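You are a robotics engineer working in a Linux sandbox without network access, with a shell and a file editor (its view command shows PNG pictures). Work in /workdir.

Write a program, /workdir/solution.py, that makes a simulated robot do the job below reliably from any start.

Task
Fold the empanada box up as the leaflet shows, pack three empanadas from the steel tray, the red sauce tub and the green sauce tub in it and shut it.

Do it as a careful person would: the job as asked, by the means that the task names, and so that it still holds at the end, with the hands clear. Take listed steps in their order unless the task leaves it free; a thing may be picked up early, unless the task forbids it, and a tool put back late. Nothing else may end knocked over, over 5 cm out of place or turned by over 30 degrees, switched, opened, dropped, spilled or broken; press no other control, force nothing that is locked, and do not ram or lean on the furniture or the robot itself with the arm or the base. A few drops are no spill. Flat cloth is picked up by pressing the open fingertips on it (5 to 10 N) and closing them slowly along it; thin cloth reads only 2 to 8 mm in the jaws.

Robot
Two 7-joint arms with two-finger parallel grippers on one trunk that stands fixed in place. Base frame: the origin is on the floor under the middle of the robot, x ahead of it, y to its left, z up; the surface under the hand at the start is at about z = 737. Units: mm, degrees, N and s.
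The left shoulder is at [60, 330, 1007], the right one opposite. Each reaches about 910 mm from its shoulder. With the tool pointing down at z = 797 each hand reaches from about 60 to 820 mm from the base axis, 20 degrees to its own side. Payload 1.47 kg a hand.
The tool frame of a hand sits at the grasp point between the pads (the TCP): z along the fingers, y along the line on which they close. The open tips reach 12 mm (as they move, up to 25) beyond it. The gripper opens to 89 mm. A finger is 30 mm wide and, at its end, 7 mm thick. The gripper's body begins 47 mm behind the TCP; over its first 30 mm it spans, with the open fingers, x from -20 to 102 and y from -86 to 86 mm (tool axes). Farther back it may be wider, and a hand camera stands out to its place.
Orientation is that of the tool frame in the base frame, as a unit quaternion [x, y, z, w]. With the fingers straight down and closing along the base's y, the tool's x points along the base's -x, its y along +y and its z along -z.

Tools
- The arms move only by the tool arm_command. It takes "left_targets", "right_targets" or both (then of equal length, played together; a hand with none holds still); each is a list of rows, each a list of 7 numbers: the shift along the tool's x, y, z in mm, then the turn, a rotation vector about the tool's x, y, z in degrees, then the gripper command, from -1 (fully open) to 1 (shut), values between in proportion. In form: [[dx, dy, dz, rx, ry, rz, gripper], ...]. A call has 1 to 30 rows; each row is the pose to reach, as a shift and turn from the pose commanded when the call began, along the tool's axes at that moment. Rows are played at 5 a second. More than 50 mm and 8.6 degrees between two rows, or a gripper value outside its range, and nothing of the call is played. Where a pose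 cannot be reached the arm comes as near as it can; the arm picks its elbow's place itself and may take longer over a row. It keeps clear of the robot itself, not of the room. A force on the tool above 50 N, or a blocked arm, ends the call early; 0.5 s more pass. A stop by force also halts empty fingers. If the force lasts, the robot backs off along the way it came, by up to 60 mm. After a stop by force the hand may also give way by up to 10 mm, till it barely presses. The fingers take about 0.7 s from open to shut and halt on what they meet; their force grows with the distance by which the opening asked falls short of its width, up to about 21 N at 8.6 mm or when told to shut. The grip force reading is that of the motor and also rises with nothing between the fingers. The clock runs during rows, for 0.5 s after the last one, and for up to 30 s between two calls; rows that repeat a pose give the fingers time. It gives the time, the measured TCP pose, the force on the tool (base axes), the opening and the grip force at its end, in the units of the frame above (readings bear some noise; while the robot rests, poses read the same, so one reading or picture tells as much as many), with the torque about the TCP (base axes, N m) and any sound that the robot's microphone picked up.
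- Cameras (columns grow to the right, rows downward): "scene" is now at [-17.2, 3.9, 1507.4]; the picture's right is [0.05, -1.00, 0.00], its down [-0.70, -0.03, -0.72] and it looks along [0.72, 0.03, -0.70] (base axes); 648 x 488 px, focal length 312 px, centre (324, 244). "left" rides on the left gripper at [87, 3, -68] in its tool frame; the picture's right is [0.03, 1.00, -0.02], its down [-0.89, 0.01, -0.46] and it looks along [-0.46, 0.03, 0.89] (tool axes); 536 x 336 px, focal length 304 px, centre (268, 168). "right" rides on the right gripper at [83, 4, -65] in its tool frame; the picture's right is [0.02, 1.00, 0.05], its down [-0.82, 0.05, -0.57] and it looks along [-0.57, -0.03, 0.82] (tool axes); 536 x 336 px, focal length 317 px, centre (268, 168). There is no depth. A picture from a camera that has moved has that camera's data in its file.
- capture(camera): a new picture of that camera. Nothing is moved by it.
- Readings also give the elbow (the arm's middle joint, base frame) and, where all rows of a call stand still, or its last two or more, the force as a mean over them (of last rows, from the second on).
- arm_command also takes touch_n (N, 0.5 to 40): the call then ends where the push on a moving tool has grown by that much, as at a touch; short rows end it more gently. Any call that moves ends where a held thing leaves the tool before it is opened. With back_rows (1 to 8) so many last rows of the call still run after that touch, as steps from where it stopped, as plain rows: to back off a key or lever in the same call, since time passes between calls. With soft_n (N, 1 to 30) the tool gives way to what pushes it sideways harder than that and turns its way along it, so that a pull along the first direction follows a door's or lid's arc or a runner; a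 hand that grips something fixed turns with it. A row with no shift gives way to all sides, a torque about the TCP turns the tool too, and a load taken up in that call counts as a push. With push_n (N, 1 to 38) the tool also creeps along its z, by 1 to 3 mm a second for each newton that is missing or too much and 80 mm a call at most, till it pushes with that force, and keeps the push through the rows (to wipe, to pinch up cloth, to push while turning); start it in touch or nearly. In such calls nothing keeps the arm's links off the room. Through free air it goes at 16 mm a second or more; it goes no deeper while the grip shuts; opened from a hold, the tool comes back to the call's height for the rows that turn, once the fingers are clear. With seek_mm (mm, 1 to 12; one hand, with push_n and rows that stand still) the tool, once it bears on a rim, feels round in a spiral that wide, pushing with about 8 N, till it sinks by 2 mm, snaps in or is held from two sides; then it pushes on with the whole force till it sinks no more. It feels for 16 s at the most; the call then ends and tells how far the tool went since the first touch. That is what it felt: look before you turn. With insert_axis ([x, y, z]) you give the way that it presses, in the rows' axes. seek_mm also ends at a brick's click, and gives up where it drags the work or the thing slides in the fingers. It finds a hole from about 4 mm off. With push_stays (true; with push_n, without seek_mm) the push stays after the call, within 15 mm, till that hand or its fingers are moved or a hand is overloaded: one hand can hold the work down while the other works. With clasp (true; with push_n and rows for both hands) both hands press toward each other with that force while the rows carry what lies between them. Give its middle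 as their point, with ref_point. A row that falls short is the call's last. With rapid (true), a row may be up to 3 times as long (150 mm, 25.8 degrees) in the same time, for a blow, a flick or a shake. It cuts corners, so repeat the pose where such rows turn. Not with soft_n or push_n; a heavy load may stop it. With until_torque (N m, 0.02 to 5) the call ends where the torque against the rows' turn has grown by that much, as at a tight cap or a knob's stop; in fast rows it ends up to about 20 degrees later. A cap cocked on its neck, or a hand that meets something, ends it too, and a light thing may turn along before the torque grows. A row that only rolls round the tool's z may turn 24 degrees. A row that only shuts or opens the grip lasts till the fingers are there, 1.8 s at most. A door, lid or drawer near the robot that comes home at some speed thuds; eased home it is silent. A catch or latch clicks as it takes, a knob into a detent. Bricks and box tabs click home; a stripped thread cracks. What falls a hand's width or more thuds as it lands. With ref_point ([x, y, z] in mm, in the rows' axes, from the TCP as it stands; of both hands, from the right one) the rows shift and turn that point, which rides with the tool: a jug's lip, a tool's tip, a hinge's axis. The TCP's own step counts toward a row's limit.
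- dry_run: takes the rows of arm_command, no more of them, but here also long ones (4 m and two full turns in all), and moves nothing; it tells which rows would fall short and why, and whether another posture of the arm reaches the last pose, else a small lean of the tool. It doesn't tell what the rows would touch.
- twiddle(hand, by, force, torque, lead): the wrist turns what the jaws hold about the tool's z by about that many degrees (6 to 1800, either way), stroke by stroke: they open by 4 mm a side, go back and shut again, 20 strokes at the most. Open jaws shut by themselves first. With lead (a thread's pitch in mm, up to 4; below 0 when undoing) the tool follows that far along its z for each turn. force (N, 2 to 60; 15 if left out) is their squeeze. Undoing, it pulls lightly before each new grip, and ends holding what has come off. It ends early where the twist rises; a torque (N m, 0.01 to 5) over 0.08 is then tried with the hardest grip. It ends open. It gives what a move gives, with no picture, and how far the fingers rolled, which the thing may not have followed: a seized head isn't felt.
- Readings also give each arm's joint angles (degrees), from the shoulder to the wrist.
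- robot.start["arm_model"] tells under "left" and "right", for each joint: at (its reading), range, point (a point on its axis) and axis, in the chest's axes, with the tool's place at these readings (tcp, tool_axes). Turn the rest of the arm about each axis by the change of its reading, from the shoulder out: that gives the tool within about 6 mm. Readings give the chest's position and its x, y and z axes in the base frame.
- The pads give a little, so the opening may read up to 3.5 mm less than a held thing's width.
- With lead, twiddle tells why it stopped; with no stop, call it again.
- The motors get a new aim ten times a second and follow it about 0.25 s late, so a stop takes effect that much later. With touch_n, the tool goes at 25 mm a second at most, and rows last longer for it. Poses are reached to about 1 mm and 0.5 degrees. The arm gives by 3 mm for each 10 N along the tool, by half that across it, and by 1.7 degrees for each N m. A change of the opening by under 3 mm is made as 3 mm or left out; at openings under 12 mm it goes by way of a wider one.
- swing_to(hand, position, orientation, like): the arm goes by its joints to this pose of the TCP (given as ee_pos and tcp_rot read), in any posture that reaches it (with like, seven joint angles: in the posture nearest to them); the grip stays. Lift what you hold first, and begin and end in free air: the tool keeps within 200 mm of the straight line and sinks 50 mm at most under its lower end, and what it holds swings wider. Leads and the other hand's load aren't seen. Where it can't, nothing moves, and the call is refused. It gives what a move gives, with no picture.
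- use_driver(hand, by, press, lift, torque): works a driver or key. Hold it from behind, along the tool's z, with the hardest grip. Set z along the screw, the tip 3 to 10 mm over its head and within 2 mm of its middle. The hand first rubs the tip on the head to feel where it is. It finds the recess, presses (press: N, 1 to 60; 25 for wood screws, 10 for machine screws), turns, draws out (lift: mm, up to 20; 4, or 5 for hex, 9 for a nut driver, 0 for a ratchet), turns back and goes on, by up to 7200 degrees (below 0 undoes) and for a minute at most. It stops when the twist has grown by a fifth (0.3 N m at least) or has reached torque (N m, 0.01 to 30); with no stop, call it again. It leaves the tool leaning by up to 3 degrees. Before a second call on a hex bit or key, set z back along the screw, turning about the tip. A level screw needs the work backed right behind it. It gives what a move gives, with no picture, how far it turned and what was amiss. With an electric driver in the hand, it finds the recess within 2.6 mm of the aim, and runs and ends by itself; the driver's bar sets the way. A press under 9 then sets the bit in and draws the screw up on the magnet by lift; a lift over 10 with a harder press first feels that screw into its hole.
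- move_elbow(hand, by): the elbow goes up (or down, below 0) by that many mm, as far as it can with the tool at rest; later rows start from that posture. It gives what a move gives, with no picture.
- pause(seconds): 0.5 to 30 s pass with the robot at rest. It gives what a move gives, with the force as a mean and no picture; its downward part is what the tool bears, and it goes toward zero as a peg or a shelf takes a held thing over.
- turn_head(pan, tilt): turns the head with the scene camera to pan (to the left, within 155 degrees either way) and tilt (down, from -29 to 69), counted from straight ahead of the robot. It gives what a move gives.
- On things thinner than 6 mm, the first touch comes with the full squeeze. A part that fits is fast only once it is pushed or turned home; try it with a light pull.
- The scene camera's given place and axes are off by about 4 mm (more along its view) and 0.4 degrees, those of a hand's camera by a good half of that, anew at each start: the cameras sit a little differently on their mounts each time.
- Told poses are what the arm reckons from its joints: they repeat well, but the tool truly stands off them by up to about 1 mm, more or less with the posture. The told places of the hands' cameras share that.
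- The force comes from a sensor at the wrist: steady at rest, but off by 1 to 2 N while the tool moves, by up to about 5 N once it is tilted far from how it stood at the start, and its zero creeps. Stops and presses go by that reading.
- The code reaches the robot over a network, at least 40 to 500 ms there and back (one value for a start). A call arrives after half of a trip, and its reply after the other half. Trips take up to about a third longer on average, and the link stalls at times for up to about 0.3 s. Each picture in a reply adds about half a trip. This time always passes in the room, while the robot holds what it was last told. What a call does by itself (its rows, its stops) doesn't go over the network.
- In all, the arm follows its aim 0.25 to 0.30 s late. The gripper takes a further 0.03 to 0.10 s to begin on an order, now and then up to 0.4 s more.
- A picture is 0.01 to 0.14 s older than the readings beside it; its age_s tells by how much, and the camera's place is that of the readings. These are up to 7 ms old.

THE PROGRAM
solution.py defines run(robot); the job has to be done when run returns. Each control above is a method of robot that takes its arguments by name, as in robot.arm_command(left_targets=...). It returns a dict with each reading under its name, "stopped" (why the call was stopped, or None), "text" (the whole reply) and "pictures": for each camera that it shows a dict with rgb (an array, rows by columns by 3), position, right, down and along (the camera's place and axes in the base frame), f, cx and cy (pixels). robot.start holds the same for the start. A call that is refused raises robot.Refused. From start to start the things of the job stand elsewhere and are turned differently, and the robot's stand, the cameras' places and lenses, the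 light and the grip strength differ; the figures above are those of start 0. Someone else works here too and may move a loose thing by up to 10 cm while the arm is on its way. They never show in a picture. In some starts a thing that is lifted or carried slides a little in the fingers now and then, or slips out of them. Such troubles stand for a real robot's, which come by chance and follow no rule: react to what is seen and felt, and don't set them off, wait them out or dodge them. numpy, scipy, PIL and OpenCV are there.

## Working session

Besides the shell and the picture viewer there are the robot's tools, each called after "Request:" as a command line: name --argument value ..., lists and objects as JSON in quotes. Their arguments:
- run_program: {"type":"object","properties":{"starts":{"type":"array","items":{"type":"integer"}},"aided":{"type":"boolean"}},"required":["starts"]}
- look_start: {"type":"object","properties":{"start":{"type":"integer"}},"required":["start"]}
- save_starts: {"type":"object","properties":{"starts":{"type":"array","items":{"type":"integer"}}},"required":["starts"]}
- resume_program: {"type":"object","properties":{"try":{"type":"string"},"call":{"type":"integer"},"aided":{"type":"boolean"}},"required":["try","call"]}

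Start 0 reads:
t: 0.0
left_ee_pos: [460.9, 180.4, 1010.9]
left_tcp_rot: [0.0, 1.0, 0.0, 0.0]
left_wrist_force: [0.0, 0.0, 0.0]
left_ft_torque: [0.0, 0.0, 0.0]
left_finger_gap: 88.8
left_grip_force: 0.1
left_joint angles: [77.0, -15.8, -51.2, 119.5, -12.9, 71.0, -148.9]
left_elbow: [89.1, 386.1, 1298.0]
right_ee_pos: [447.4, -296.1, 996.5]
right_tcp_rot: [0.0, 1.0, -0.001, 0.001]
right_wrist_force: [0.0, 0.0, 0.0]
right_ft_torque: [0.0, 0.0, 0.0]
right_finger_gap: 88.8
right_grip_force: 0.1
right_joint angles: [84.4, -45.3, -61.1, 126.2, -39.0, 82.0, -141.1]
right_elbow: [87.0, -524.0, 1231.0]
chest position: [0.0, -0.1, 1006.9]
chest axes: [[1.0, -0.0001, 0.0], [0.0001, 1.0, 0.0], [0.0, 0.0, 1.0]]
head pan, tilt: [2.6, 44.2]
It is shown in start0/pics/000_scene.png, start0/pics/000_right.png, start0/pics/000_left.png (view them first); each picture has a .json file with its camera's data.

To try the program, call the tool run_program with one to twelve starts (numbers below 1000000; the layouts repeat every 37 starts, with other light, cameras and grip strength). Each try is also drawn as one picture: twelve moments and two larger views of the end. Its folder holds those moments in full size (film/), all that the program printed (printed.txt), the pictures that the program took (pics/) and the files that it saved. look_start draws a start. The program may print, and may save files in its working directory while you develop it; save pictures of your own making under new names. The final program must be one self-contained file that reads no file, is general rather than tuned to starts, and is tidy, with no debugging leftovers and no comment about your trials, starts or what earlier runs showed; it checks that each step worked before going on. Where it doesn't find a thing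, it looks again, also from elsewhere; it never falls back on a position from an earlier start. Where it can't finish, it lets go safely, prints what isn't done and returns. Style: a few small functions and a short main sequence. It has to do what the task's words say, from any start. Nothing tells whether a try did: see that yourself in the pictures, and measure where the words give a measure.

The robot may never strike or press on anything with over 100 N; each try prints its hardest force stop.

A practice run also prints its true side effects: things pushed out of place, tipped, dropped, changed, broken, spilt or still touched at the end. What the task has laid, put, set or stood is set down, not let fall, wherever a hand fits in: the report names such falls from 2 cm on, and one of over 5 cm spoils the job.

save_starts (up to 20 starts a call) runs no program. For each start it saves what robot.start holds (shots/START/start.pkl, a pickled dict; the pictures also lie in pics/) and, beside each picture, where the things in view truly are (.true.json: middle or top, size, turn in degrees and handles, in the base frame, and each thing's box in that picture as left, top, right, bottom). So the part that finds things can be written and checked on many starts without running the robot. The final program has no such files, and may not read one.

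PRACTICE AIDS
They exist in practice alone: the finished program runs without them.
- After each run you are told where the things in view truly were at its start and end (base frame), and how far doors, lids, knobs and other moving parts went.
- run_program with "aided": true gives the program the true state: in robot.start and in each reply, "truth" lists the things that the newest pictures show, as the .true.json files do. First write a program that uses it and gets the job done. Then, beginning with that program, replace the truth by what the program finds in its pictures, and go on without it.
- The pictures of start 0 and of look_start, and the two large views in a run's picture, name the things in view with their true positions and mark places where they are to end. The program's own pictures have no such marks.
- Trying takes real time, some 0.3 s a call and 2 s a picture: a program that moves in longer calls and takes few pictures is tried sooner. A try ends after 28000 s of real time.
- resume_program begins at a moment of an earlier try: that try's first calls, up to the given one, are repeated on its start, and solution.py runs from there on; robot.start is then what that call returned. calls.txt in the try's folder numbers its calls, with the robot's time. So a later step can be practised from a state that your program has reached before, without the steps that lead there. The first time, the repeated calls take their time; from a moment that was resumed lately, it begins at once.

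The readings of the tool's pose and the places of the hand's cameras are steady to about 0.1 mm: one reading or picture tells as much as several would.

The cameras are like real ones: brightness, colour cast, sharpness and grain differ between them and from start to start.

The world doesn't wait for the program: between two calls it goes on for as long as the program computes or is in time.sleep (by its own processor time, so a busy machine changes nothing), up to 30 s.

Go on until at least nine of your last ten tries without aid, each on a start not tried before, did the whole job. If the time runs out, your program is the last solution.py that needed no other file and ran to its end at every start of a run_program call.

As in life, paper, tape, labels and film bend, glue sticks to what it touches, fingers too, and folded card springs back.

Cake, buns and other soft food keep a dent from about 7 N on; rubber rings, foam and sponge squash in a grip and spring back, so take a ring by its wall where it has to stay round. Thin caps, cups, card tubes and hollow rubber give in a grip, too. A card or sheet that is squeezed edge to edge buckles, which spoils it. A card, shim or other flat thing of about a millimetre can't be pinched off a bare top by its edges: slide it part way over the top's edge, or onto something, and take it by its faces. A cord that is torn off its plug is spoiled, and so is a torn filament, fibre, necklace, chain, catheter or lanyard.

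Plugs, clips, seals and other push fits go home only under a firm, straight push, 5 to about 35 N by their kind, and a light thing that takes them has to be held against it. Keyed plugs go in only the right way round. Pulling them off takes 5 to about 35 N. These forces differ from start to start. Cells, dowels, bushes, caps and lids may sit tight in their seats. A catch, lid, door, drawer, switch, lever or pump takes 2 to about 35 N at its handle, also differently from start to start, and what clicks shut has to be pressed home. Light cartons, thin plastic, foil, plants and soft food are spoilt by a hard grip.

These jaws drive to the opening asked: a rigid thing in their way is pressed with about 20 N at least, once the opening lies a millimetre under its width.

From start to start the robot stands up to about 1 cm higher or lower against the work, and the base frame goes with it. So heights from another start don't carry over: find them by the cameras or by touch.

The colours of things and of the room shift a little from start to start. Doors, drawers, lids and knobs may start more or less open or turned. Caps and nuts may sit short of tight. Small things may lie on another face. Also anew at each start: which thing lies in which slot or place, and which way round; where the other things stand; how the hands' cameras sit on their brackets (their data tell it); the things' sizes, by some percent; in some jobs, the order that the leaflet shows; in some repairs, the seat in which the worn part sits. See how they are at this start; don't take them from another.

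```bash
cd /workdir; ls -laR . | head -50; cat start0/pics/*.json; nproc; free -g
```

```text
.:
total 16
drwxr-xr-x  4 agent agent 4096 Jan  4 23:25 .
drwxr-xr-x 22 root  root  4096 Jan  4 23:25 ..
drwxr-xr-x  2 agent agent 4096 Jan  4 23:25 pics
drwxr-xr-x  3 agent agent 4096 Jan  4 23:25 start0

./pics:
total 8
drwxr-xr-x 2 agent agent 4096 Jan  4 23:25 .
drwxr-xr-x 4 agent agent 4096 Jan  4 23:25 ..

./start0:
total 12
drwxr-xr-x 3 agent agent 4096 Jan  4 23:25 .
drwxr-xr-x 4 agent agent 4096 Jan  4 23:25 ..
drwxr-xr-x 2 agent agent 4096 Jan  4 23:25 pics

./start0/pics:
total 1012
drwxr-xr-x 2 agent agent   4096 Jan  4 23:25 .
drwxr-xr-x 3 agent agent   4096 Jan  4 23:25 ..
-rw-r--r-- 1 agent agent    195 Jan  1  1970 000_left.json
-rw-r--r-- 1 agent agent 261661 Jan  1  1970 000_left.png
-rw-r--r-- 1 agent agent    198 Jan  1  1970 000_right.json
-rw-r--r-- 1 agent agent 306041 Jan  1  1970 000_right.png
-rw-r--r-- 1 agent agent    192 Jan  1  1970 000_scene.json
-rw-r--r-- 1 agent agent 442951 Jan  1  1970 000_scene.png
{"position": [373.1, 183.4, 1080.2], "right": [-0.0261, 0.9994, 0.0253], "down": [0.8869, 0.0114, 0.462], "along": [0.4614, 0.0344, -0.8866], "f": 304.0, "cx": 268.0, "cy": 168.0, "age_s": 0.044}{"position": [365.0, -292.7, 1062.3], "right": [-0.0226, 0.9985, -0.0486], "down": [0.8208, 0.0463, 0.5693], "along": [0.5707, -0.027, -0.8207], "f": 317.2, "cx": 268.0, "cy": 168.0, "age_s": 0.027}{"position": [-17.2, 3.9, 1507.4], "right": [0.0451, -0.999, 0.0], "down": [-0.6963, -0.0314, -0.7171], "along": [0.7163, 0.0323, -0.697], "f": 311.9, "cx": 324.0, "cy": 244.0, "age_s": 0.032}2
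               total        used        free      shared  buff/cache   available
Mem:               3           0           3           0           0           3
Swap:              0           0           0
```

View /workdir/start0/pics/000_scene.png

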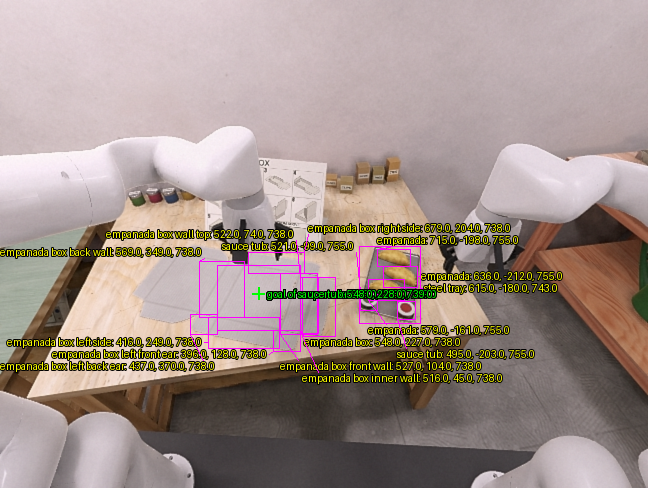

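View /workdir/start0/pics/000_right.png

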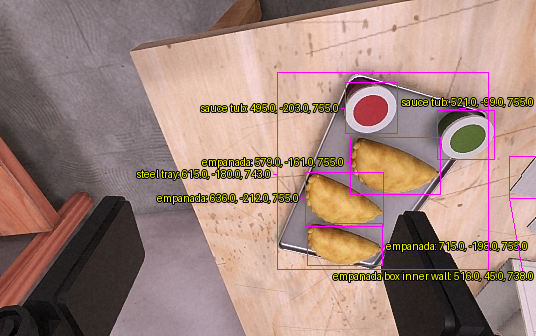

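View /workdir/start0/pics/000_left.png

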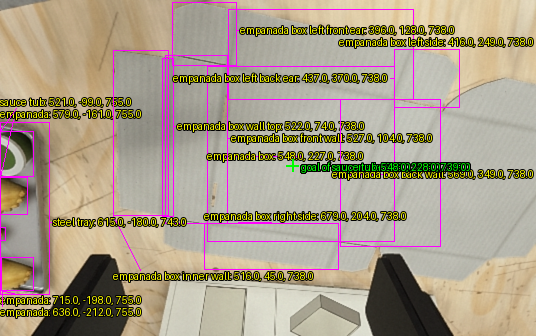

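Request:
save_starts --starts '[0,1,2,3,4,5,6,7,8,9,10,11]'

```text
shots/0: start.pkl, pics/000_scene.true.json, pics/000_right.true.json, pics/000_left.true.json
shots/1: start.pkl, pics/000_scene.true.json, pics/000_right.true.json, pics/000_left.true.json
shots/2: start.pkl, pics/000_scene.true.json, pics/000_right.true.json, pics/000_left.true.json
shots/3: start.pkl, pics/000_scene.true.json, pics/000_right.true.json, pics/000_left.true.json
shots/4: start.pkl, pics/000_scene.true.json, pics/000_right.true.json, pics/000_left.true.json
shots/5: start.pkl, pics/000_scene.true.json, pics/000_right.true.json, pics/000_left.true.json
shots/6: start.pkl, pics/000_scene.true.json, pics/000_right.true.json, pics/000_left.true.json
shots/7: start.pkl, pics/000_scene.true.json, pics/000_right.true.json, pics/000_left.true.json
shots/8: start.pkl, pics/000_scene.true.json, pics/000_right.true.json, pics/000_left.true.json
shots/9: start.pkl, pics/000_scene.true.json, pics/000_right.true.json, pics/000_left.true.json
shots/10: start.pkl, pics/000_scene.true.json, pics/000_right.true.json, pics/000_left.true.json
shots/11: start.pkl, pics/000_scene.true.json, pics/000_right.true.json, pics/000_left.true.json
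```

```bash
cd /workdir; ls -R shots | head -30; cat shots/0/pics/*scene*.true.json
```

```text
shots:
0
1
10
11
2
3
4
5
6
7
8
9

shots/0:
pics
start.pkl

shots/0/pics:
000_left.json
000_left.png
000_left.true.json
000_right.json
000_right.png
000_right.true.json
000_scene.json
000_scene.png
000_scene.true.json

shots/1:
{"time_s": 0.0, "things": [{"name": "empanada box", "centre": [548.0, 227.0, 738.0], "size": [210.0, 191.0, 2.0], "yaw": -10.0, "tilt": 0, "foot_top_z": [737.0, 739.0], "box": [217, 265, 300, 330]}, {"name": "empanada", "centre": [579.0, -161.0, 755.0], "size": [107.0, 56.0, 29.0], "yaw": -111.0, "tilt": 0, "foot_top_z": [741.0, 770.0], "box": [368, 279, 404, 300]}, {"name": "empanada box inside", "top": [548.0, 228.0, 739.0], "size": [184.0, 159.0], "yaw": -10.0}, {"name": "empanada", "centre": [715.0, -198.0, 755.0], "size": [107.0, 56.0, 29.0], "yaw": -110.0, "tilt": 0, "foot_top_z": [741.0, 770.0], "box": [377, 249, 410, 266]}, {"name": "empanada", "centre": [636.0, -212.0, 755.0], "size": [107.0, 56.0, 29.0], "yaw": -120.0, "tilt": 0, "foot_top_z": [741.0, 770.0], "box": [383, 266, 417, 287]}, {"name": "sauce tub", "centre": [495.0, -203.0, 755.0], "size": [50.0, 50.0, 29.0], "yaw": -88.0, "tilt": 0, "foot_top_z": [741.0, 770.0], "box": [397, 301, 415, 319]}, {"name": "sauce tub", "centre": [521.0, -99.0, 755.0], "size": [50.0, 50.0, 29.0], "yaw": -156.0, "tilt": 0, "foot_top_z": [741.0, 770.0], "box": [360, 292, 377, 310]}, {"name": "empanada box left side", "centre": [416.0, 249.0, 738.0], "moves": "turns", "axis": [0.17, 0.99, 0.0], "pivot": [444.0, 245.0, 738.0], "now": 0.0, "shut_open": [90.0, 0.0], "box": [208, 317, 279, 348]}, {"name": "empanada box left front ear", "centre": [396.0, 128.0, 738.0], "handles": [[404.0, 104.0, 738.0]], "moves":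 "turns", "axis": [-0.99, 0.17, 0.0], "pivot": [400.0, 157.0, 738.0], "now": -0.0, "shut_open": [90.0, 0.0], "box": [273, 330, 300, 351]}, {"name": "empanada box front wall", "centre": [527.0, 104.0, 738.0], "moves": "turns", "axis": [-0.99, 0.17, 0.0], "pivot": [532.0, 132.0, 738.0], "now": -0.0, "shut_open": [90.0, 0.0], "box": [280, 273, 317, 334]}, {"name": "empanada box wall top", "centre": [522.0, 74.0, 738.0], "moves": "turns", "axis": [-0.99, 0.17, 0.0], "pivot": [522.0, 77.0, 738.0], "now": -0.0, "shut_open": [90.0, 0.0], "box": [300, 277, 318, 333]}, {"name": "empanada box inner wall", "centre": [516.0, 45.0, 738.0], "handles": [[513.0, 25.0, 738.0]], "moves": "turns", "axis": [-0.99, 0.17, 0.0], "pivot": [521.0, 72.0, 738.0], "now": -0.0, "shut_open": [90.0, 0.0], "box": [302, 277, 335, 336]}, {"name": "steel tray", "centre": [615.0, -180.0, 743.0], "size": [158.0, 272.0, 12.0], "yaw": -104.0, "tilt": 0, "foot_top_z": [737.0, 749.0], "box": [359, 246, 420, 323]}, {"name": "empanada box left back ear", "centre": [437.0, 370.0, 738.0], "handles": [[453.0, 391.0, 738.0]], "moves": "turns", "axis": [0.99, -0.17, 0.0], "pivot": [431.0, 342.0, 738.0], "now": 0.0, "shut_open": [90.0, 0.0], "box": [190, 314, 217, 334]}, {"name": "empanada box back wall", "centre": [569.0, 349.0, 738.0], "moves": "turns", "axis": [0.99, -0.17, 0.0], "pivot": [564.0, 321.0, 738.0], "now": -0.0, "shut_open": [90.0, 0.0], "box": [199, 261, 244, 317]}, {"name": "empanada box right side", "centre": [679.0, 204.0, 738.0], "moves": "turns", "axis": [-0.17, -0.99, 0.0], "pivot": [651.0, 209.0, 738.0], "now": 0.0, "shut_open": [90.0, 0.0], "box": [248, 252, 304, 273]}]}
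```

```bash
cd /workdir; cat > /tmp/a.py <<'E'
import json,pickle
for s in range(12):
    d={}
    for c in ['scene','left','right']:
        for t in json.load(open(f'shots/{s}/pics/000_{c}.true.json'))['things']:
            d[(t['name'],tuple(t.get('centre',t.get('top'))))]=t
    print('---',s)
    for k,t in sorted(d.items()):
        if s in(1,2) or 'moves' not in t:
            print({k:v for k,v in t.items() if k not in('box','moves','shut_open','tilt')})
st=pickle.load(open('shots/0/start.pkl','rb'))
for k,v in st.items():
    if k!='pictures': print(k,v)
E
python3 /tmp/a.py; python3 -c "
from PIL import Image
W=Image.new('RGB',(648*3,488*2))
for i in range(6):
    W.paste(Image.open(f'shots/{i}/pics/000_scene.png'),(648*(i%3),488*(i//3)))
W.save('pics/m0.png')
im=Image.open('shots/0/pics/000_scene.png').crop((80,140,440,380)).resize((1440,960),Image.LANCZOS); im.save('pics/z0.png')
"; pip list 2>/dev/null
```

```text
--- 0
{'name': 'empanada', 'centre': [579.0, -161.0, 755.0], 'size': [107.0, 56.0, 29.0], 'yaw': -111.0, 'foot_top_z': [741.0, 770.0]}
{'name': 'empanada', 'centre': [636.0, -212.0, 755.0], 'size': [107.0, 56.0, 29.0], 'yaw': -120.0, 'foot_top_z': [741.0, 770.0]}
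{'name': 'empanada', 'centre': [715.0, -198.0, 755.0], 'size': [107.0, 56.0, 29.0], 'yaw': -110.0, 'foot_top_z': [741.0, 770.0]}
{'name': 'empanada box', 'centre': [548.0, 227.0, 738.0], 'size': [210.0, 191.0, 2.0], 'yaw': -10.0, 'foot_top_z': [737.0, 739.0]}
{'name': 'empanada box inside', 'top': [548.0, 228.0, 739.0], 'size': [184.0, 159.0], 'yaw': -10.0}
{'name': 'sauce tub', 'centre': [495.0, -203.0, 755.0], 'size': [50.0, 50.0, 29.0], 'yaw': -88.0, 'foot_top_z': [741.0, 770.0]}
{'name': 'sauce tub', 'centre': [521.0, -99.0, 755.0], 'size': [50.0, 50.0, 29.0], 'yaw': -156.0, 'foot_top_z': [741.0, 770.0]}
{'name': 'steel tray', 'centre': [615.0, -180.0, 743.0], 'size': [158.0, 272.0, 12.0], 'yaw': -104.0, 'foot_top_z': [737.0, 749.0]}
--- 1
{'name': 'empanada', 'centre': [398.0, -142.0, 758.0], 'size': [105.0, 56.0, 30.0], 'yaw': 60.0, 'foot_top_z': [743.0, 773.0]}
{'name': 'empanada', 'centre': [438.0, -202.0, 758.0], 'size': [105.0, 56.0, 30.0], 'yaw': 51.0, 'foot_top_z': [743.0, 773.0]}
{'name': 'empanada', 'centre': [506.0, -228.0, 758.0], 'size': [105.0, 56.0, 30.0], 'yaw': 58.0, 'foot_top_z': [743.0, 773.0]}
{'name': 'empanada box', 'centre': [519.0, 191.0, 740.0], 'size': [209.0, 200.0, 2.0], 'yaw': -44.0, 'foot_top_z': [739.0, 741.0]}
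{'name': 'empanada box back wall', 'centre': [609.0, 283.0, 740.0], 'axis': [0.71, -0.7, 0.0], 'pivot': [589.0, 262.0, 740.0], 'now': -0.0}
{'name': 'empanada box front wall', 'centre': [429.0, 99.0, 740.0], 'axis': [-0.71, 0.7, 0.0], 'pivot': [449.0, 119.0, 740.0], 'now': -0.0}
{'name': 'empanada box inner wall', 'centre': [386.0, 56.0, 740.0], 'handles': [[372.0, 41.0, 740.0]], 'axis': [-0.71, 0.7, 0.0], 'pivot': [406.0, 75.0, 740.0], 'now': -0.0}
{'name': 'empanada box inside', 'top': [520.0, 192.0, 741.0], 'size': [184.0, 167.0], 'yaw': -44.0}
{'name': 'empanada box left front ear', 'centre': [335.0, 193.0, 740.0], 'handles': [[328.0, 169.0, 740.0]], 'axis': [-0.71, 0.7, 0.0], 'pivot': [355.0, 215.0, 740.0], 'now': -0.0}
{'name': 'empanada box left side', 'centre': [424.0, 284.0, 740.0], 'axis': [0.7, 0.71, 0.0], 'pivot': [444.0, 264.0, 740.0], 'now': 0.0}
{'name': 'empanada box right front ear', 'centre': [525.0, 7.0, 740.0], 'handles': [[506.0, -5.0, 740.0]], 'axis': [-0.71, 0.7, 0.0], 'pivot': [546.0, 27.0, 740.0], 'now': -0.0}
{'name': 'empanada box right side', 'centre': [614.0, 98.0, 740.0], 'axis': [-0.7, -0.71, 0.0], 'pivot': [594.0, 118.0, 740.0], 'now': 0.0}
{'name': 'empanada box wall top', 'centre': [408.0, 77.0, 740.0], 'axis': [-0.71, 0.7, 0.0], 'pivot': [409.0, 79.0, 740.0], 'now': -0.0}
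{'name': 'sauce tub', 'centre': [534.0, -298.0, 757.0], 'size': [45.0, 45.0, 28.0], 'yaw': 111.0, 'foot_top_z': [743.0, 771.0]}
{'name': 'sauce tub', 'centre': [597.0, -226.0, 757.0], 'size': [45.0, 45.0, 28.0], 'yaw': -89.0, 'foot_top_z': [743.0, 771.0]}
{'name': 'steel tray', 'centre': [475.0, -204.0, 745.0], 'size': [160.0, 284.0, 12.0], 'yaw': 56.0, 'foot_top_z': [739.0, 751.0]}
--- 2
{'name': 'empanada', 'centre': [507.0, -171.0, 748.0], 'size': [105.0, 55.0, 27.0], 'yaw': 137.0, 'foot_top_z': [734.0, 762.0]}
{'name': 'empanada', 'centre': [563.0, -126.0, 748.0], 'size': [105.0, 55.0, 27.0], 'yaw': 109.0, 'foot_top_z': [734.0, 762.0]}
{'name': 'empanada', 'centre': [628.0, -108.0, 748.0], 'size': [105.0, 55.0, 27.0], 'yaw': -67.0, 'foot_top_z': [734.0, 762.0]}
{'name': 'empanada box', 'centre': [558.0, 212.0, 731.0], 'size': [192.0, 192.0, 2.0], 'yaw': 21.0, 'foot_top_z': [730.0, 732.0]}
{'name': 'empanada box back wall', 'centre': [513.0, 329.0, 731.0], 'axis': [0.93, 0.36, 0.0], 'pivot': [524.0, 302.0, 731.0], 'now': -0.0}
{'name': 'empanada box front wall', 'centre': [604.0, 95.0, 731.0], 'axis': [-0.93, -0.36, 0.0], 'pivot': [593.0, 122.0, 731.0], 'now': -0.0}
{'name': 'empanada box inner wall', 'centre': [626.0, 36.0, 731.0], 'handles': [[634.0, 16.0, 731.0]], 'axis': [-0.93, -0.36, 0.0], 'pivot': [616.0, 63.0, 731.0], 'now': -0.0}
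{'name': 'empanada box inside', 'top': [558.0, 213.0, 732.0], 'size': [167.0, 159.0], 'yaw': 21.0}
{'name': 'empanada box left back ear', 'centre': [397.0, 282.0, 731.0], 'handles': [[401.0, 308.0, 731.0]], 'axis': [0.93, 0.36, 0.0], 'pivot': [406.0, 254.0, 731.0], 'now': 0.0}
{'name': 'empanada box left front ear', 'centre': [485.0, 54.0, 731.0], 'handles': [[504.0, 39.0, 731.0]], 'axis': [-0.93, -0.36, 0.0], 'pivot': [474.0, 79.0, 731.0], 'now': -0.0}
{'name': 'empanada box left side', 'centre': [441.0, 167.0, 731.0], 'axis': [-0.36, 0.93, 0.0], 'pivot': [468.0, 177.0, 731.0], 'now': 0.0}
{'name': 'empanada box right side', 'centre': [676.0, 257.0, 731.0], 'axis': [0.36, -0.93, 0.0], 'pivot': [648.0, 247.0, 731.0], 'now': 0.0}
{'name': 'empanada box wall top', 'centre': [615.0, 65.0, 731.0], 'axis': [-0.93, -0.36, 0.0], 'pivot': [614.0, 67.0, 731.0], 'now': -0.0}
{'name': 'sauce tub', 'centre': [433.0, -132.0, 750.0], 'size': [46.0, 46.0, 31.0], 'yaw': 95.0, 'foot_top_z': [734.0, 765.0]}
{'name': 'sauce tub', 'centre': [457.0, -228.0, 750.0], 'size': [46.0, 46.0, 31.0], 'yaw': -146.0, 'foot_top_z': [734.0, 765.0]}
{'name': 'steel tray', 'centre': [535.0, -134.0, 737.0], 'size': [168.0, 273.0, 12.0], 'yaw': -67.0, 'foot_top_z': [730.0, 743.0]}
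--- 3
{'name': 'empanada', 'centre': [506.0, -247.0, 753.0], 'size': [100.0, 53.0, 30.0], 'yaw': 175.0, 'foot_top_z': [738.0, 768.0]}
{'name': 'empanada', 'centre': [523.0, -111.0, 753.0], 'size': [100.0, 53.0, 30.0], 'yaw': -6.0, 'foot_top_z': [738.0, 768.0]}
{'name': 'empanada', 'centre': [529.0, -177.0, 753.0], 'size': [100.0, 53.0, 30.0], 'yaw': -175.0, 'foot_top_z': [738.0, 768.0]}
{'name': 'empanada box', 'centre': [612.0, 233.0, 735.0], 'size': [231.0, 197.0, 2.0], 'yaw': -7.0, 'foot_top_z': [734.0, 736.0]}
{'name': 'empanada box inside', 'top': [612.0, 235.0, 736.0], 'size': [205.0, 164.0], 'yaw': -7.0}
{'name': 'sauce tub', 'centre': [502.0, -42.0, 753.0], 'size': [45.0, 45.0, 32.0], 'yaw': 96.0, 'foot_top_z': [738.0, 769.0]}
{'name': 'sauce tub', 'centre': [587.0, -59.0, 753.0], 'size': [45.0, 45.0, 32.0], 'yaw': -43.0, 'foot_top_z': [738.0, 769.0]}
{'name': 'steel tray', 'centre': [522.0, -155.0, 739.0], 'size': [182.0, 262.0, 11.0], 'yaw': 172.0, 'foot_top_z': [734.0, 745.0]}
--- 4
{'name': 'empanada', 'centre': [393.0, -104.0, 763.0], 'size': [100.0, 53.0, 29.0], 'yaw': -98.0, 'foot_top_z': [749.0, 778.0]}
{'name': 'empanada', 'centre': [455.0, -118.0, 763.0], 'size': [100.0, 53.0, 29.0], 'yaw': 75.0, 'foot_top_z': [749.0, 778.0]}
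{'name': 'empanada', 'centre': [517.0, -135.0, 763.0], 'size': [100.0, 53.0, 29.0], 'yaw': -102.0, 'foot_top_z': [749.0, 778.0]}
{'name': 'empanada box', 'centre': [496.0, 170.0, 746.0], 'size': [200.0, 203.0, 2.0], 'yaw': -10.0, 'foot_top_z': [745.0, 747.0]}
{'name': 'empanada box inside', 'top': [496.0, 172.0, 747.0], 'size': [174.0, 170.0], 'yaw': -10.0}
{'name': 'sauce tub', 'centre': [559.0, -194.0, 765.0], 'size': [49.0, 49.0, 32.0], 'yaw': -63.0, 'foot_top_z': [749.0, 781.0]}
{'name': 'sauce tub', 'centre': [589.0, -95.0, 765.0], 'size': [49.0, 49.0, 32.0], 'yaw': 5.0, 'foot_top_z': [749.0, 781.0]}
{'name': 'steel tray', 'centre': [483.0, -124.0, 750.0], 'size': [162.0, 259.0, 11.0], 'yaw': 79.0, 'foot_top_z': [745.0, 756.0]}
--- 5
{'name': 'empanada', 'centre': [467.0, 32.0, 753.0], 'size': [106.0, 56.0, 31.0], 'yaw': -128.0, 'foot_top_z': [737.0, 768.0]}
{'name': 'empanada', 'centre': [517.0, -15.0, 753.0], 'size': [106.0, 56.0, 31.0], 'yaw': -134.0, 'foot_top_z': [737.0, 768.0]}
{'name': 'empanada', 'centre': [568.0, -61.0, 753.0], 'size': [106.0, 56.0, 31.0], 'yaw': -127.0, 'foot_top_z': [737.0, 768.0]}
{'name': 'empanada box', 'centre': [426.0, 419.0, 734.0], 'size': [231.0, 176.0, 2.0], 'yaw': -11.0, 'foot_top_z': [733.0, 735.0]}
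{'name': 'empanada box inside', 'top': [426.0, 420.0, 735.0], 'size': [205.0, 143.0], 'yaw': -11.0}
{'name': 'sauce tub', 'centre': [383.0, 29.0, 753.0], 'size': [47.0, 47.0, 31.0], 'yaw': -111.0, 'foot_top_z': [737.0, 768.0]}
{'name': 'sauce tub', 'centre': [419.0, 91.0, 753.0], 'size': [47.0, 47.0, 31.0], 'yaw': 116.0, 'foot_top_z': [737.0, 768.0]}
{'name': 'steel tray', 'centre': [494.0, 5.0, 739.0], 'size': [163.0, 277.0, 13.0], 'yaw': -130.0, 'foot_top_z': [733.0, 745.0]}
--- 6
{'name': 'empanada', 'centre': [357.0, -136.0, 751.0], 'size': [96.0, 51.0, 31.0], 'yaw': 144.0, 'foot_top_z': [736.0, 767.0]}
{'name': 'empanada', 'centre': [427.0, -103.0, 751.0], 'size': [96.0, 51.0, 31.0], 'yaw': 119.0, 'foot_top_z': [736.0, 767.0]}
{'name': 'empanada', 'centre': [487.0, -74.0, 751.0], 'size': [96.0, 51.0, 31.0], 'yaw': 122.0, 'foot_top_z': [736.0, 767.0]}
{'name': 'empanada box', 'centre': [473.0, 263.0, 733.0], 'size': [225.0, 179.0, 2.0], 'yaw': 13.0, 'foot_top_z': [732.0, 734.0]}
{'name': 'empanada box inside', 'top': [473.0, 264.0, 734.0], 'size': [199.0, 146.0], 'yaw': 13.0}
{'name': 'sauce tub', 'centre': [519.0, 8.0, 751.0], 'size': [44.0, 44.0, 30.0], 'yaw': 111.0, 'foot_top_z': [736.0, 767.0]}
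{'name': 'sauce tub', 'centre': [552.0, -45.0, 751.0], 'size': [44.0, 44.0, 30.0], 'yaw': 115.0, 'foot_top_z': [736.0, 767.0]}
--- 7
{'name': 'empanada', 'centre': [410.0, -200.0, 764.0], 'size': [106.0, 56.0, 29.0], 'yaw': 94.0, 'foot_top_z': [750.0, 779.0]}
{'name': 'empanada', 'centre': [476.0, -152.0, 764.0], 'size': [106.0, 56.0, 29.0], 'yaw': 100.0, 'foot_top_z': [750.0, 779.0]}
{'name': 'empanada', 'centre': [547.0, -161.0, 764.0], 'size': [106.0, 56.0, 29.0], 'yaw': 98.0, 'foot_top_z': [750.0, 779.0]}
{'name': 'empanada box', 'centre': [500.0, 195.0, 747.0], 'size': [206.0, 196.0, 2.0], 'yaw': 11.0, 'foot_top_z': [746.0, 748.0]}
{'name': 'empanada box inside', 'top': [500.0, 197.0, 748.0], 'size': [180.0, 163.0], 'yaw': 11.0}
{'name': 'sauce tub', 'centre': [595.0, -85.0, 764.0], 'size': [44.0, 44.0, 29.0], 'yaw': -119.0, 'foot_top_z': [750.0, 779.0]}
{'name': 'sauce tub', 'centre': [626.0, -155.0, 764.0], 'size': [44.0, 44.0, 29.0], 'yaw': -92.0, 'foot_top_z': [750.0, 779.0]}
{'name': 'steel tray', 'centre': [508.0, -161.0, 752.0], 'size': [160.0, 279.0, 12.0], 'yaw': 105.0, 'foot_top_z': [746.0, 758.0]}
--- 8
{'name': 'empanada', 'centre': [361.0, -97.0, 751.0], 'size': [103.0, 54.0, 28.0], 'yaw': 124.0, 'foot_top_z': [737.0, 765.0]}
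{'name': 'empanada', 'centre': [440.0, -97.0, 751.0], 'size': [103.0, 54.0, 28.0], 'yaw': 110.0, 'foot_top_z': [737.0, 765.0]}
{'name': 'empanada', 'centre': [499.0, -57.0, 751.0], 'size': [103.0, 54.0, 28.0], 'yaw': -72.0, 'foot_top_z': [737.0, 765.0]}
{'name': 'empanada box', 'centre': [432.0, 319.0, 734.0], 'size': [199.0, 197.0, 2.0], 'yaw': 19.0, 'foot_top_z': [733.0, 735.0]}
{'name': 'empanada box inside', 'top': [432.0, 320.0, 735.0], 'size': [173.0, 165.0], 'yaw': 19.0}
{'name': 'sauce tub', 'centre': [565.0, -18.0, 752.0], 'size': [46.0, 46.0, 31.0], 'yaw': -107.0, 'foot_top_z': [737.0, 768.0]}
{'name': 'sauce tub', 'centre': [572.0, -132.0, 752.0], 'size': [46.0, 46.0, 31.0], 'yaw': -146.0, 'foot_top_z': [737.0, 768.0]}
{'name': 'steel tray', 'centre': [469.0, -91.0, 739.0], 'size': [184.0, 280.0, 12.0], 'yaw': 101.0, 'foot_top_z': [733.0, 745.0]}
--- 9
{'name': 'empanada', 'centre': [360.0, -240.0, 767.0], 'size': [104.0, 55.0, 30.0], 'yaw': 115.0, 'foot_top_z': [752.0, 782.0]}
{'name': 'empanada', 'centre': [439.0, -236.0, 767.0], 'size': [104.0, 55.0, 30.0], 'yaw': -89.0, 'foot_top_z': [752.0, 782.0]}
{'name': 'empanada', 'centre': [510.0, -246.0, 767.0], 'size': [104.0, 55.0, 30.0], 'yaw': -75.0, 'foot_top_z': [752.0, 782.0]}
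{'name': 'empanada box', 'centre': [463.0, 118.0, 749.0], 'size': [214.0, 205.0, 2.0], 'yaw': 13.0, 'foot_top_z': [748.0, 750.0]}
{'name': 'empanada box inside', 'top': [463.0, 119.0, 750.0], 'size': [188.0, 172.0], 'yaw': 13.0}
{'name': 'sauce tub', 'centre': [556.0, -195.0, 768.0], 'size': [49.0, 49.0, 32.0], 'yaw': -93.0, 'foot_top_z': [752.0, 784.0]}
{'name': 'sauce tub', 'centre': [587.0, -260.0, 768.0], 'size': [49.0, 49.0, 32.0], 'yaw': -104.0, 'foot_top_z': [752.0, 784.0]}
{'name': 'steel tray', 'centre': [468.0, -244.0, 754.0], 'size': [162.0, 302.0, 13.0], 'yaw': 93.0, 'foot_top_z': [748.0, 761.0]}
--- 10
{'name': 'empanada', 'centre': [520.0, -154.0, 755.0], 'size': [100.0, 53.0, 29.0], 'yaw': 3.0, 'foot_top_z': [740.0, 770.0]}
{'name': 'empanada', 'centre': [544.0, -217.0, 755.0], 'size': [100.0, 53.0, 29.0], 'yaw': 22.0, 'foot_top_z': [740.0, 769.0]}
{'name': 'empanada', 'centre': [570.0, -280.0, 754.0], 'size': [100.0, 53.0, 29.0], 'yaw': 11.0, 'foot_top_z': [739.0, 769.0]}
{'name': 'empanada box', 'centre': [554.0, 119.0, 736.0], 'size': [233.0, 185.0, 2.0], 'yaw': 35.0, 'foot_top_z': [734.0, 737.0]}
{'name': 'empanada box inside', 'top': [554.0, 120.0, 737.0], 'size': [207.0, 152.0], 'yaw': 35.0}
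{'name': 'sauce tub', 'centre': [513.0, -369.0, 755.0], 'size': [48.0, 48.0, 31.0], 'yaw': -97.0, 'foot_top_z': [739.0, 771.0]}
{'name': 'sauce tub', 'centre': [601.0, -355.0, 755.0], 'size': [48.0, 48.0, 31.0], 'yaw': 22.0, 'foot_top_z': [739.0, 771.0]}
{'name': 'steel tray', 'centre': [557.0, -247.0, 742.0], 'size': [173.0, 284.0, 13.0], 'yaw': 8.0, 'foot_top_z': [734.0, 749.0]}
--- 11
{'name': 'empanada', 'centre': [325.0, -151.0, 755.0], 'size': [102.0, 54.0, 27.0], 'yaw': 94.0, 'foot_top_z': [742.0, 769.0]}
{'name': 'empanada', 'centre': [404.0, -149.0, 755.0], 'size': [102.0, 54.0, 27.0], 'yaw': -109.0, 'foot_top_z': [742.0, 769.0]}
{'name': 'empanada', 'centre': [478.0, -117.0, 755.0], 'size': [102.0, 54.0, 27.0], 'yaw': -91.0, 'foot_top_z': [742.0, 769.0]}
{'name': 'empanada box', 'centre': [549.0, 159.0, 739.0], 'size': [225.0, 176.0, 2.0], 'yaw': -10.0, 'foot_top_z': [738.0, 740.0]}
{'name': 'empanada box inside', 'top': [549.0, 160.0, 740.0], 'size': [200.0, 143.0], 'yaw': -10.0}
{'name': 'sauce tub', 'centre': [542.0, -190.0, 757.0], 'size': [46.0, 46.0, 31.0], 'yaw': 36.0, 'foot_top_z': [742.0, 772.0]}
{'name': 'sauce tub', 'centre': [556.0, -89.0, 757.0], 'size': [46.0, 46.0, 31.0], 'yaw': -178.0, 'foot_top_z': [742.0, 772.0]}
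{'name': 'steel tray', 'centre': [431.0, -140.0, 743.0], 'size': [161.0, 296.0, 11.0], 'yaw': 88.0, 'foot_top_z': [738.0, 749.0]}
stopped None
text t: 0.0
left_ee_pos: [460.9, 180.4, 1010.9]
left_tcp_rot: [0.0, 1.0, 0.0, 0.0]
left_wrist_force: [0.0, 0.0, 0.0]
left_ft_torque: [0.0, 0.0, 0.0]
left_finger_gap: 88.8
left_grip_force: 0.1
left_joint angles: [77.0, -15.8, -51.2, 119.5, -12.9, 71.0, -148.9]
left_elbow: [89.1, 386.1, 1298.0]
right_ee_pos: [447.4, -296.1, 996.5]
right_tcp_rot: [0.0, 1.0, -0.001, 0.001]
right_wrist_force: [0.0, 0.0, 0.0]
right_ft_torque: [0.0, 0.0, 0.0]
right_finger_gap: 88.8
right_grip_force: 0.1
right_joint angles: [84.4, -45.3, -61.1, 126.2, -39.0, 82.0, -141.1]
right_elbow: [87.0, -524.0, 1231.0]
chest position: [0.0, -0.1, 1006.9]
chest axes: [[1.0, -0.0001, 0.0], [0.0001, 1.0, 0.0], [0.0, 0.0, 1.0]]
head pan, tilt: [2.6, 44.2]
t 0.0
left_ee_pos [460.9, 180.4, 1010.9]
left_tcp_rot [0.0, 1.0, 0.0, 0.0]
left_wrist_force [0.0, 0.0, 0.0]
left_ft_torque [0.0, 0.0, 0.0]
left_finger_gap 88.8
left_grip_force 0.1
left_joint angles [77.0, -15.8, -51.2, 119.5, -12.9, 71.0, -148.9]
left_elbow [89.1, 386.1, 1298.0]
right_ee_pos [447.4, -296.1, 996.5]
right_tcp_rot [0.0, 1.0, -0.001, 0.001]
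right_wrist_force [0.0, 0.0, 0.0]
right_ft_torque [0.0, 0.0, 0.0]
right_finger_gap 88.8
right_grip_force 0.1
right_joint angles [84.4, -45.3, -61.1, 126.2, -39.0, 82.0, -141.1]
right_elbow [87.0, -524.0, 1231.0]
chest position [0.0, -0.1, 1006.9]
chest axes [[1.0, -0.0001, 0.0], [0.0001, 1.0, 0.0], [0.0, 0.0, 1.0]]
head pan, tilt [2.6, 44.2]
arm_model {'left': {'at': [77.0, -15.77, -51.15, 119.53, -12.89, 70.98, -148.86], 'range': [[-175.0, 175.0], [-116.0, 118.0], [-175.0, 175.0], [-3.0, 181.0], [-175.0, 175.0], [-95.0, 178.0], [-175.0, 175.0]], 'point': [[60.0, 330.0, 0.0], [60.0, 330.0, 0.0], [42.1, 407.6, 282.0], [89.1, 385.9, 290.9], [396.0, 220.2, 250.7], [396.0, 220.2, 250.7], [461.0, 180.8, 153.7]], 'axis': [[0.0, 0.0, -1.0], [0.9744, 0.225, 0.0], [0.0612, -0.2648, -0.9624], [0.4425, 0.8714, -0.2117], [-0.8086, 0.4898, 0.326], [0.5179, 0.8555, -0.0009], [0.0006, 0.0007, 1.0]], 'slides': [False, False, False, False, False, False, False], 'tcp': [460.9, 180.7, 3.9], 'tool_axes': [[-1.0, 0.0008, 0.0006], [0.0008, 1.0, -0.0007], [-0.0006, -0.0007, -1.0]]}, 'right': {'at': [84.4, -45.3, -61.1, 126.23, -39.01, 82.02, -141.06], 'range': [[-175.0, 175.0], [-116.0, 118.0], [-175.0, 175.0], [-3.0, 181.0], [-175.0, 175.0], [-95.0, 178.0], [-175.0, 175.0]], 'point': [[60.0, -330.0, 0.0], [60.0, -330.0, 0.0], [39.7, -537.3, 206.1], [87.2, -524.0, 224.1], [388.2, -343.6, 236.4], [388.2, -343.6, 236.4], [447.4, -295.9, 139.4]], 'axis': [[0.0, 0.0, 1.0], [-0.9952, 0.0976, 0.0], [-0.0694, -0.7074, 0.7034], [-0.4209, 0.66, 0.6222], [0.7706, 0.6221, -0.1386], [-0.6283, 0.778, -0.0015], [0.0011, -0.001, -1.0]], 'slides': [False, False, False, False, False, False, False], 'tcp': [447.6, -296.1, -10.4], 'tool_axes': [[-1.0, 0.0003, -0.0011], [0.0003, 1.0, -0.001], [0.0011, -0.001, -1.0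]]}}
```

View /workdir/pics/m0.png

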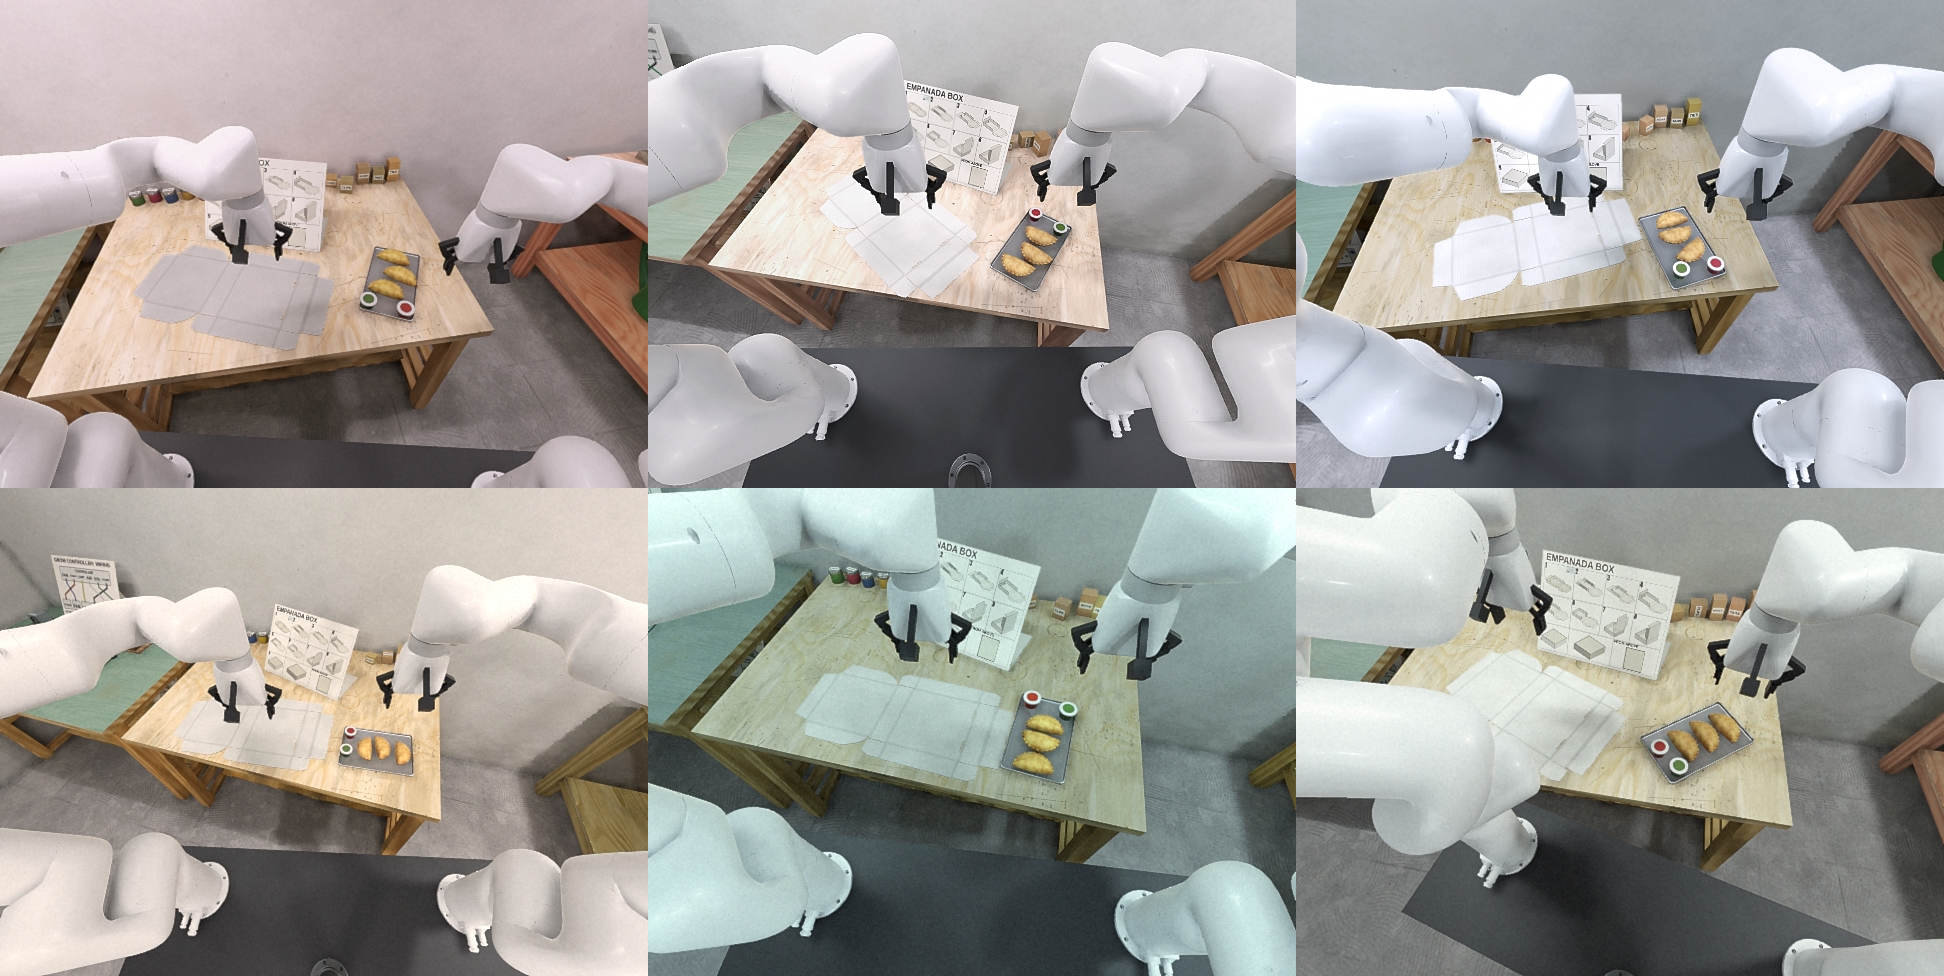

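View /workdir/pics/z0.png

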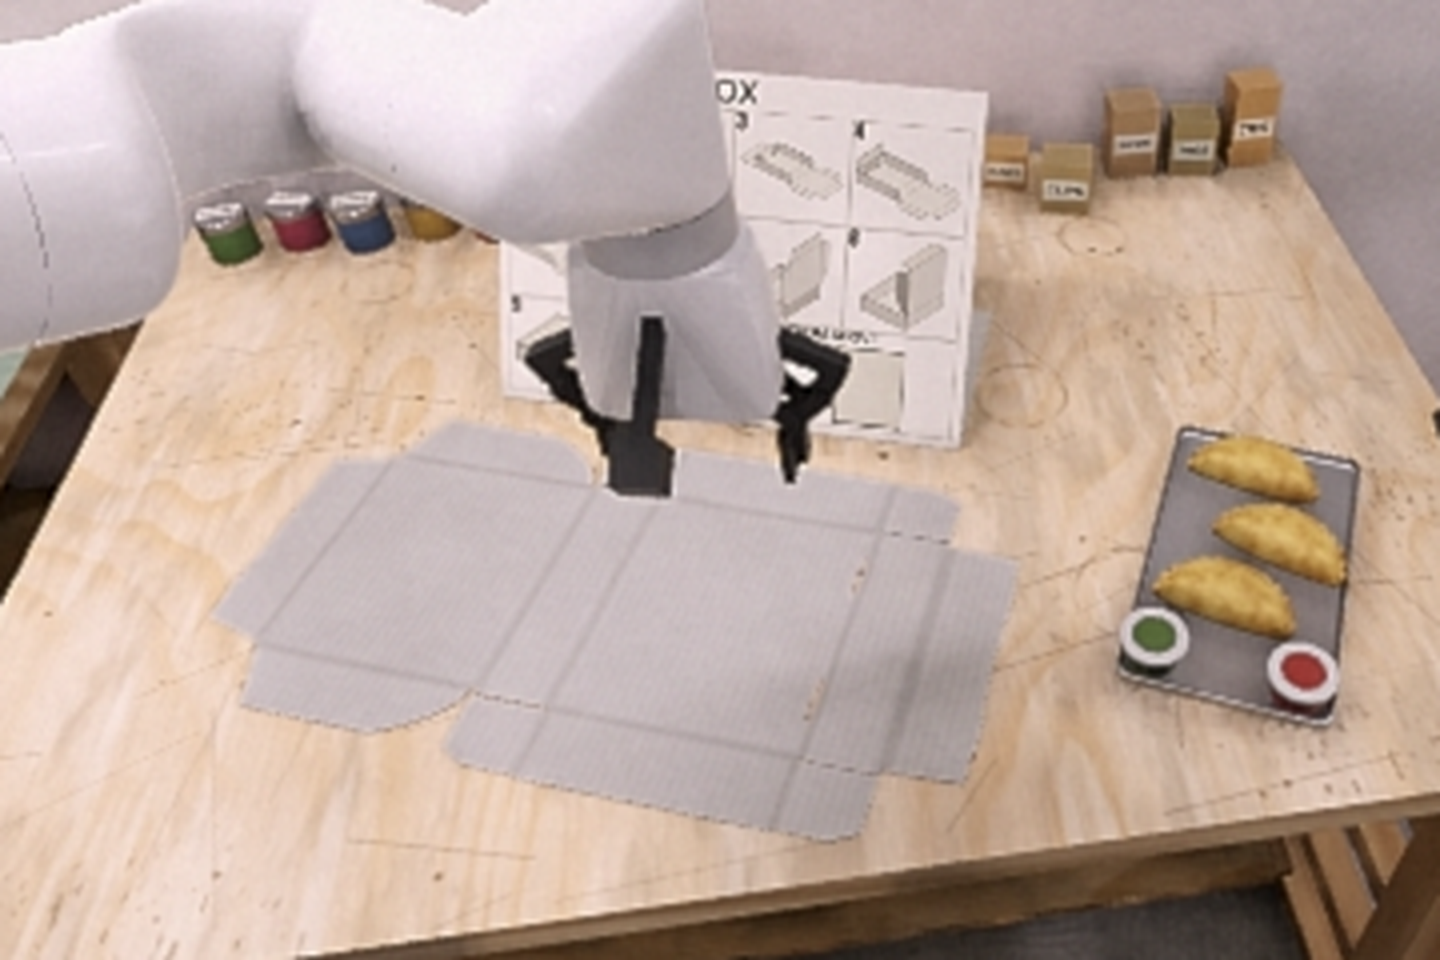

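```bash
mkdir -p /workdir/dev; cd /workdir; cat > dev/lib0.py <<'E'
import numpy as np, cv2, pickle
from scipy.spatial.transform import Rotation as Rot

def unit(v):
    v=np.asarray(v,float); return v/np.linalg.norm(v)

def frame(z, x):
    z=unit(z); x=np.asarray(x,float); x=unit(x-z*(x@z))
    return np.column_stack([x,np.cross(z,x),z])

class Bot:
    def __init__(s, robot):
        s.r=robot; s.last=robot.start
        s.p={};s.R={};s.g={}
        for h in('left','right'):
            s.sync(h); s.g[h]=1-2*min(s.last[h+'_finger_gap'],89)/89
    def sync(s,h):
        s.p[h]=np.array(s.last[h+'_ee_pos'],float); s.R[h]=Rot.from_quat(s.last[h+'_tcp_rot']).as_matrix()
    def go(s,h,p,R=None,g=None,step=40,**kw):
        R=s.R[h] if R is None else R
        g=s.g[h] if g is None else g
        p=np.asarray(p,float)
        d=s.R[h].T@(p-s.p[h]); rv=Rot.from_matrix(s.R[h].T@R).as_rotvec(degrees=True)
        n=int(max(1,np.ceil(np.linalg.norm(d)/step),np.ceil(np.linalg.norm(rv)/8)))
        rows=[list(d*k/n)+list(rv*k/n)+[g] for k in range(1,n+1)]
        s.last=s.r.arm_command(**{h+'_targets':rows},**kw)
        s.p[h]=p;s.R[h]=R;s.g[h]=g
        print(h,p.round(1),s.last[h+'_ee_pos'],s.last['stopped'],list(s.last['pictures']))
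        if s.last['stopped']: s.sync(h)
        return s.last

def ray(pic,u,v):
    return np.array(pic['along'])+np.array(pic['right'])*(u-pic['cx'])/pic['f']+np.array(pic['down'])*(v-pic['cy'])/pic['f']
def onz(pic,u,v,z):
    d=ray(pic,u,v); p=np.array(pic['position']); return p+d*(z-p[2])/d[2]
E
cat dev/lib0.py > solution.py; cat >> solution.py <<'E'
def run(robot):
    b=Bot(robot)
    print([m for m in dir(robot) if not m.startswith('_')])
    sc=robot.start['pictures']['scene']
    a=onz(sc,205,238,737); c=onz(sc,320,251,737); print(a,c)
    pic=robot.start['pictures']['left']
    cp=b.R['left'].T@(np.array(pic['position'])-b.p['left'])
    ca=b.R['left'].T@np.array(pic['along'])
    w=unit(c-a); n=np.cross([0,0,1],w)  # away
    print(n)
    for fr,hz in((.5,110),(.28,160),(.72,160),(.72,70),(.28,70)):
        tgt=a+(c-a)*fr+np.array([0,0,hz])+n*hz*.35
        t=np.radians(35)
        R=frame(n*np.sin(t)+np.array([0,0,-np.cos(t)]),-n)
        cam=tgt-(R@ca)*(300 if fr==.5 else 175)
        b.go('left',cam-R@cp,R)
        r=robot.capture(camera='left')
    print(b.last['text'])
    print(r['text'])
    R=frame([0,0,-1],[-1,0,0])
    b.go('left',[550,300,1000],R)
    t=np.radians(-27); R=frame([np.sin(t),0,-np.cos(t)],[-1,0,0])
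    for cam in([530,130,1050],[560,330,1050],[600,520,1050],[450,110,900],[600,90,900]):
        b.go('left',np.array(cam)-R@cp,R)
        r=robot.capture(camera='left')
        for t in r.get('truth',[]): print(t)
    b.go('left',[300,600,1050],frame([0,0,-1],[-1,0,0]))
    r=robot.capture(camera='scene')
    for t in r.get('truth',[]): print(t)
E
```

```text
(no output)
```

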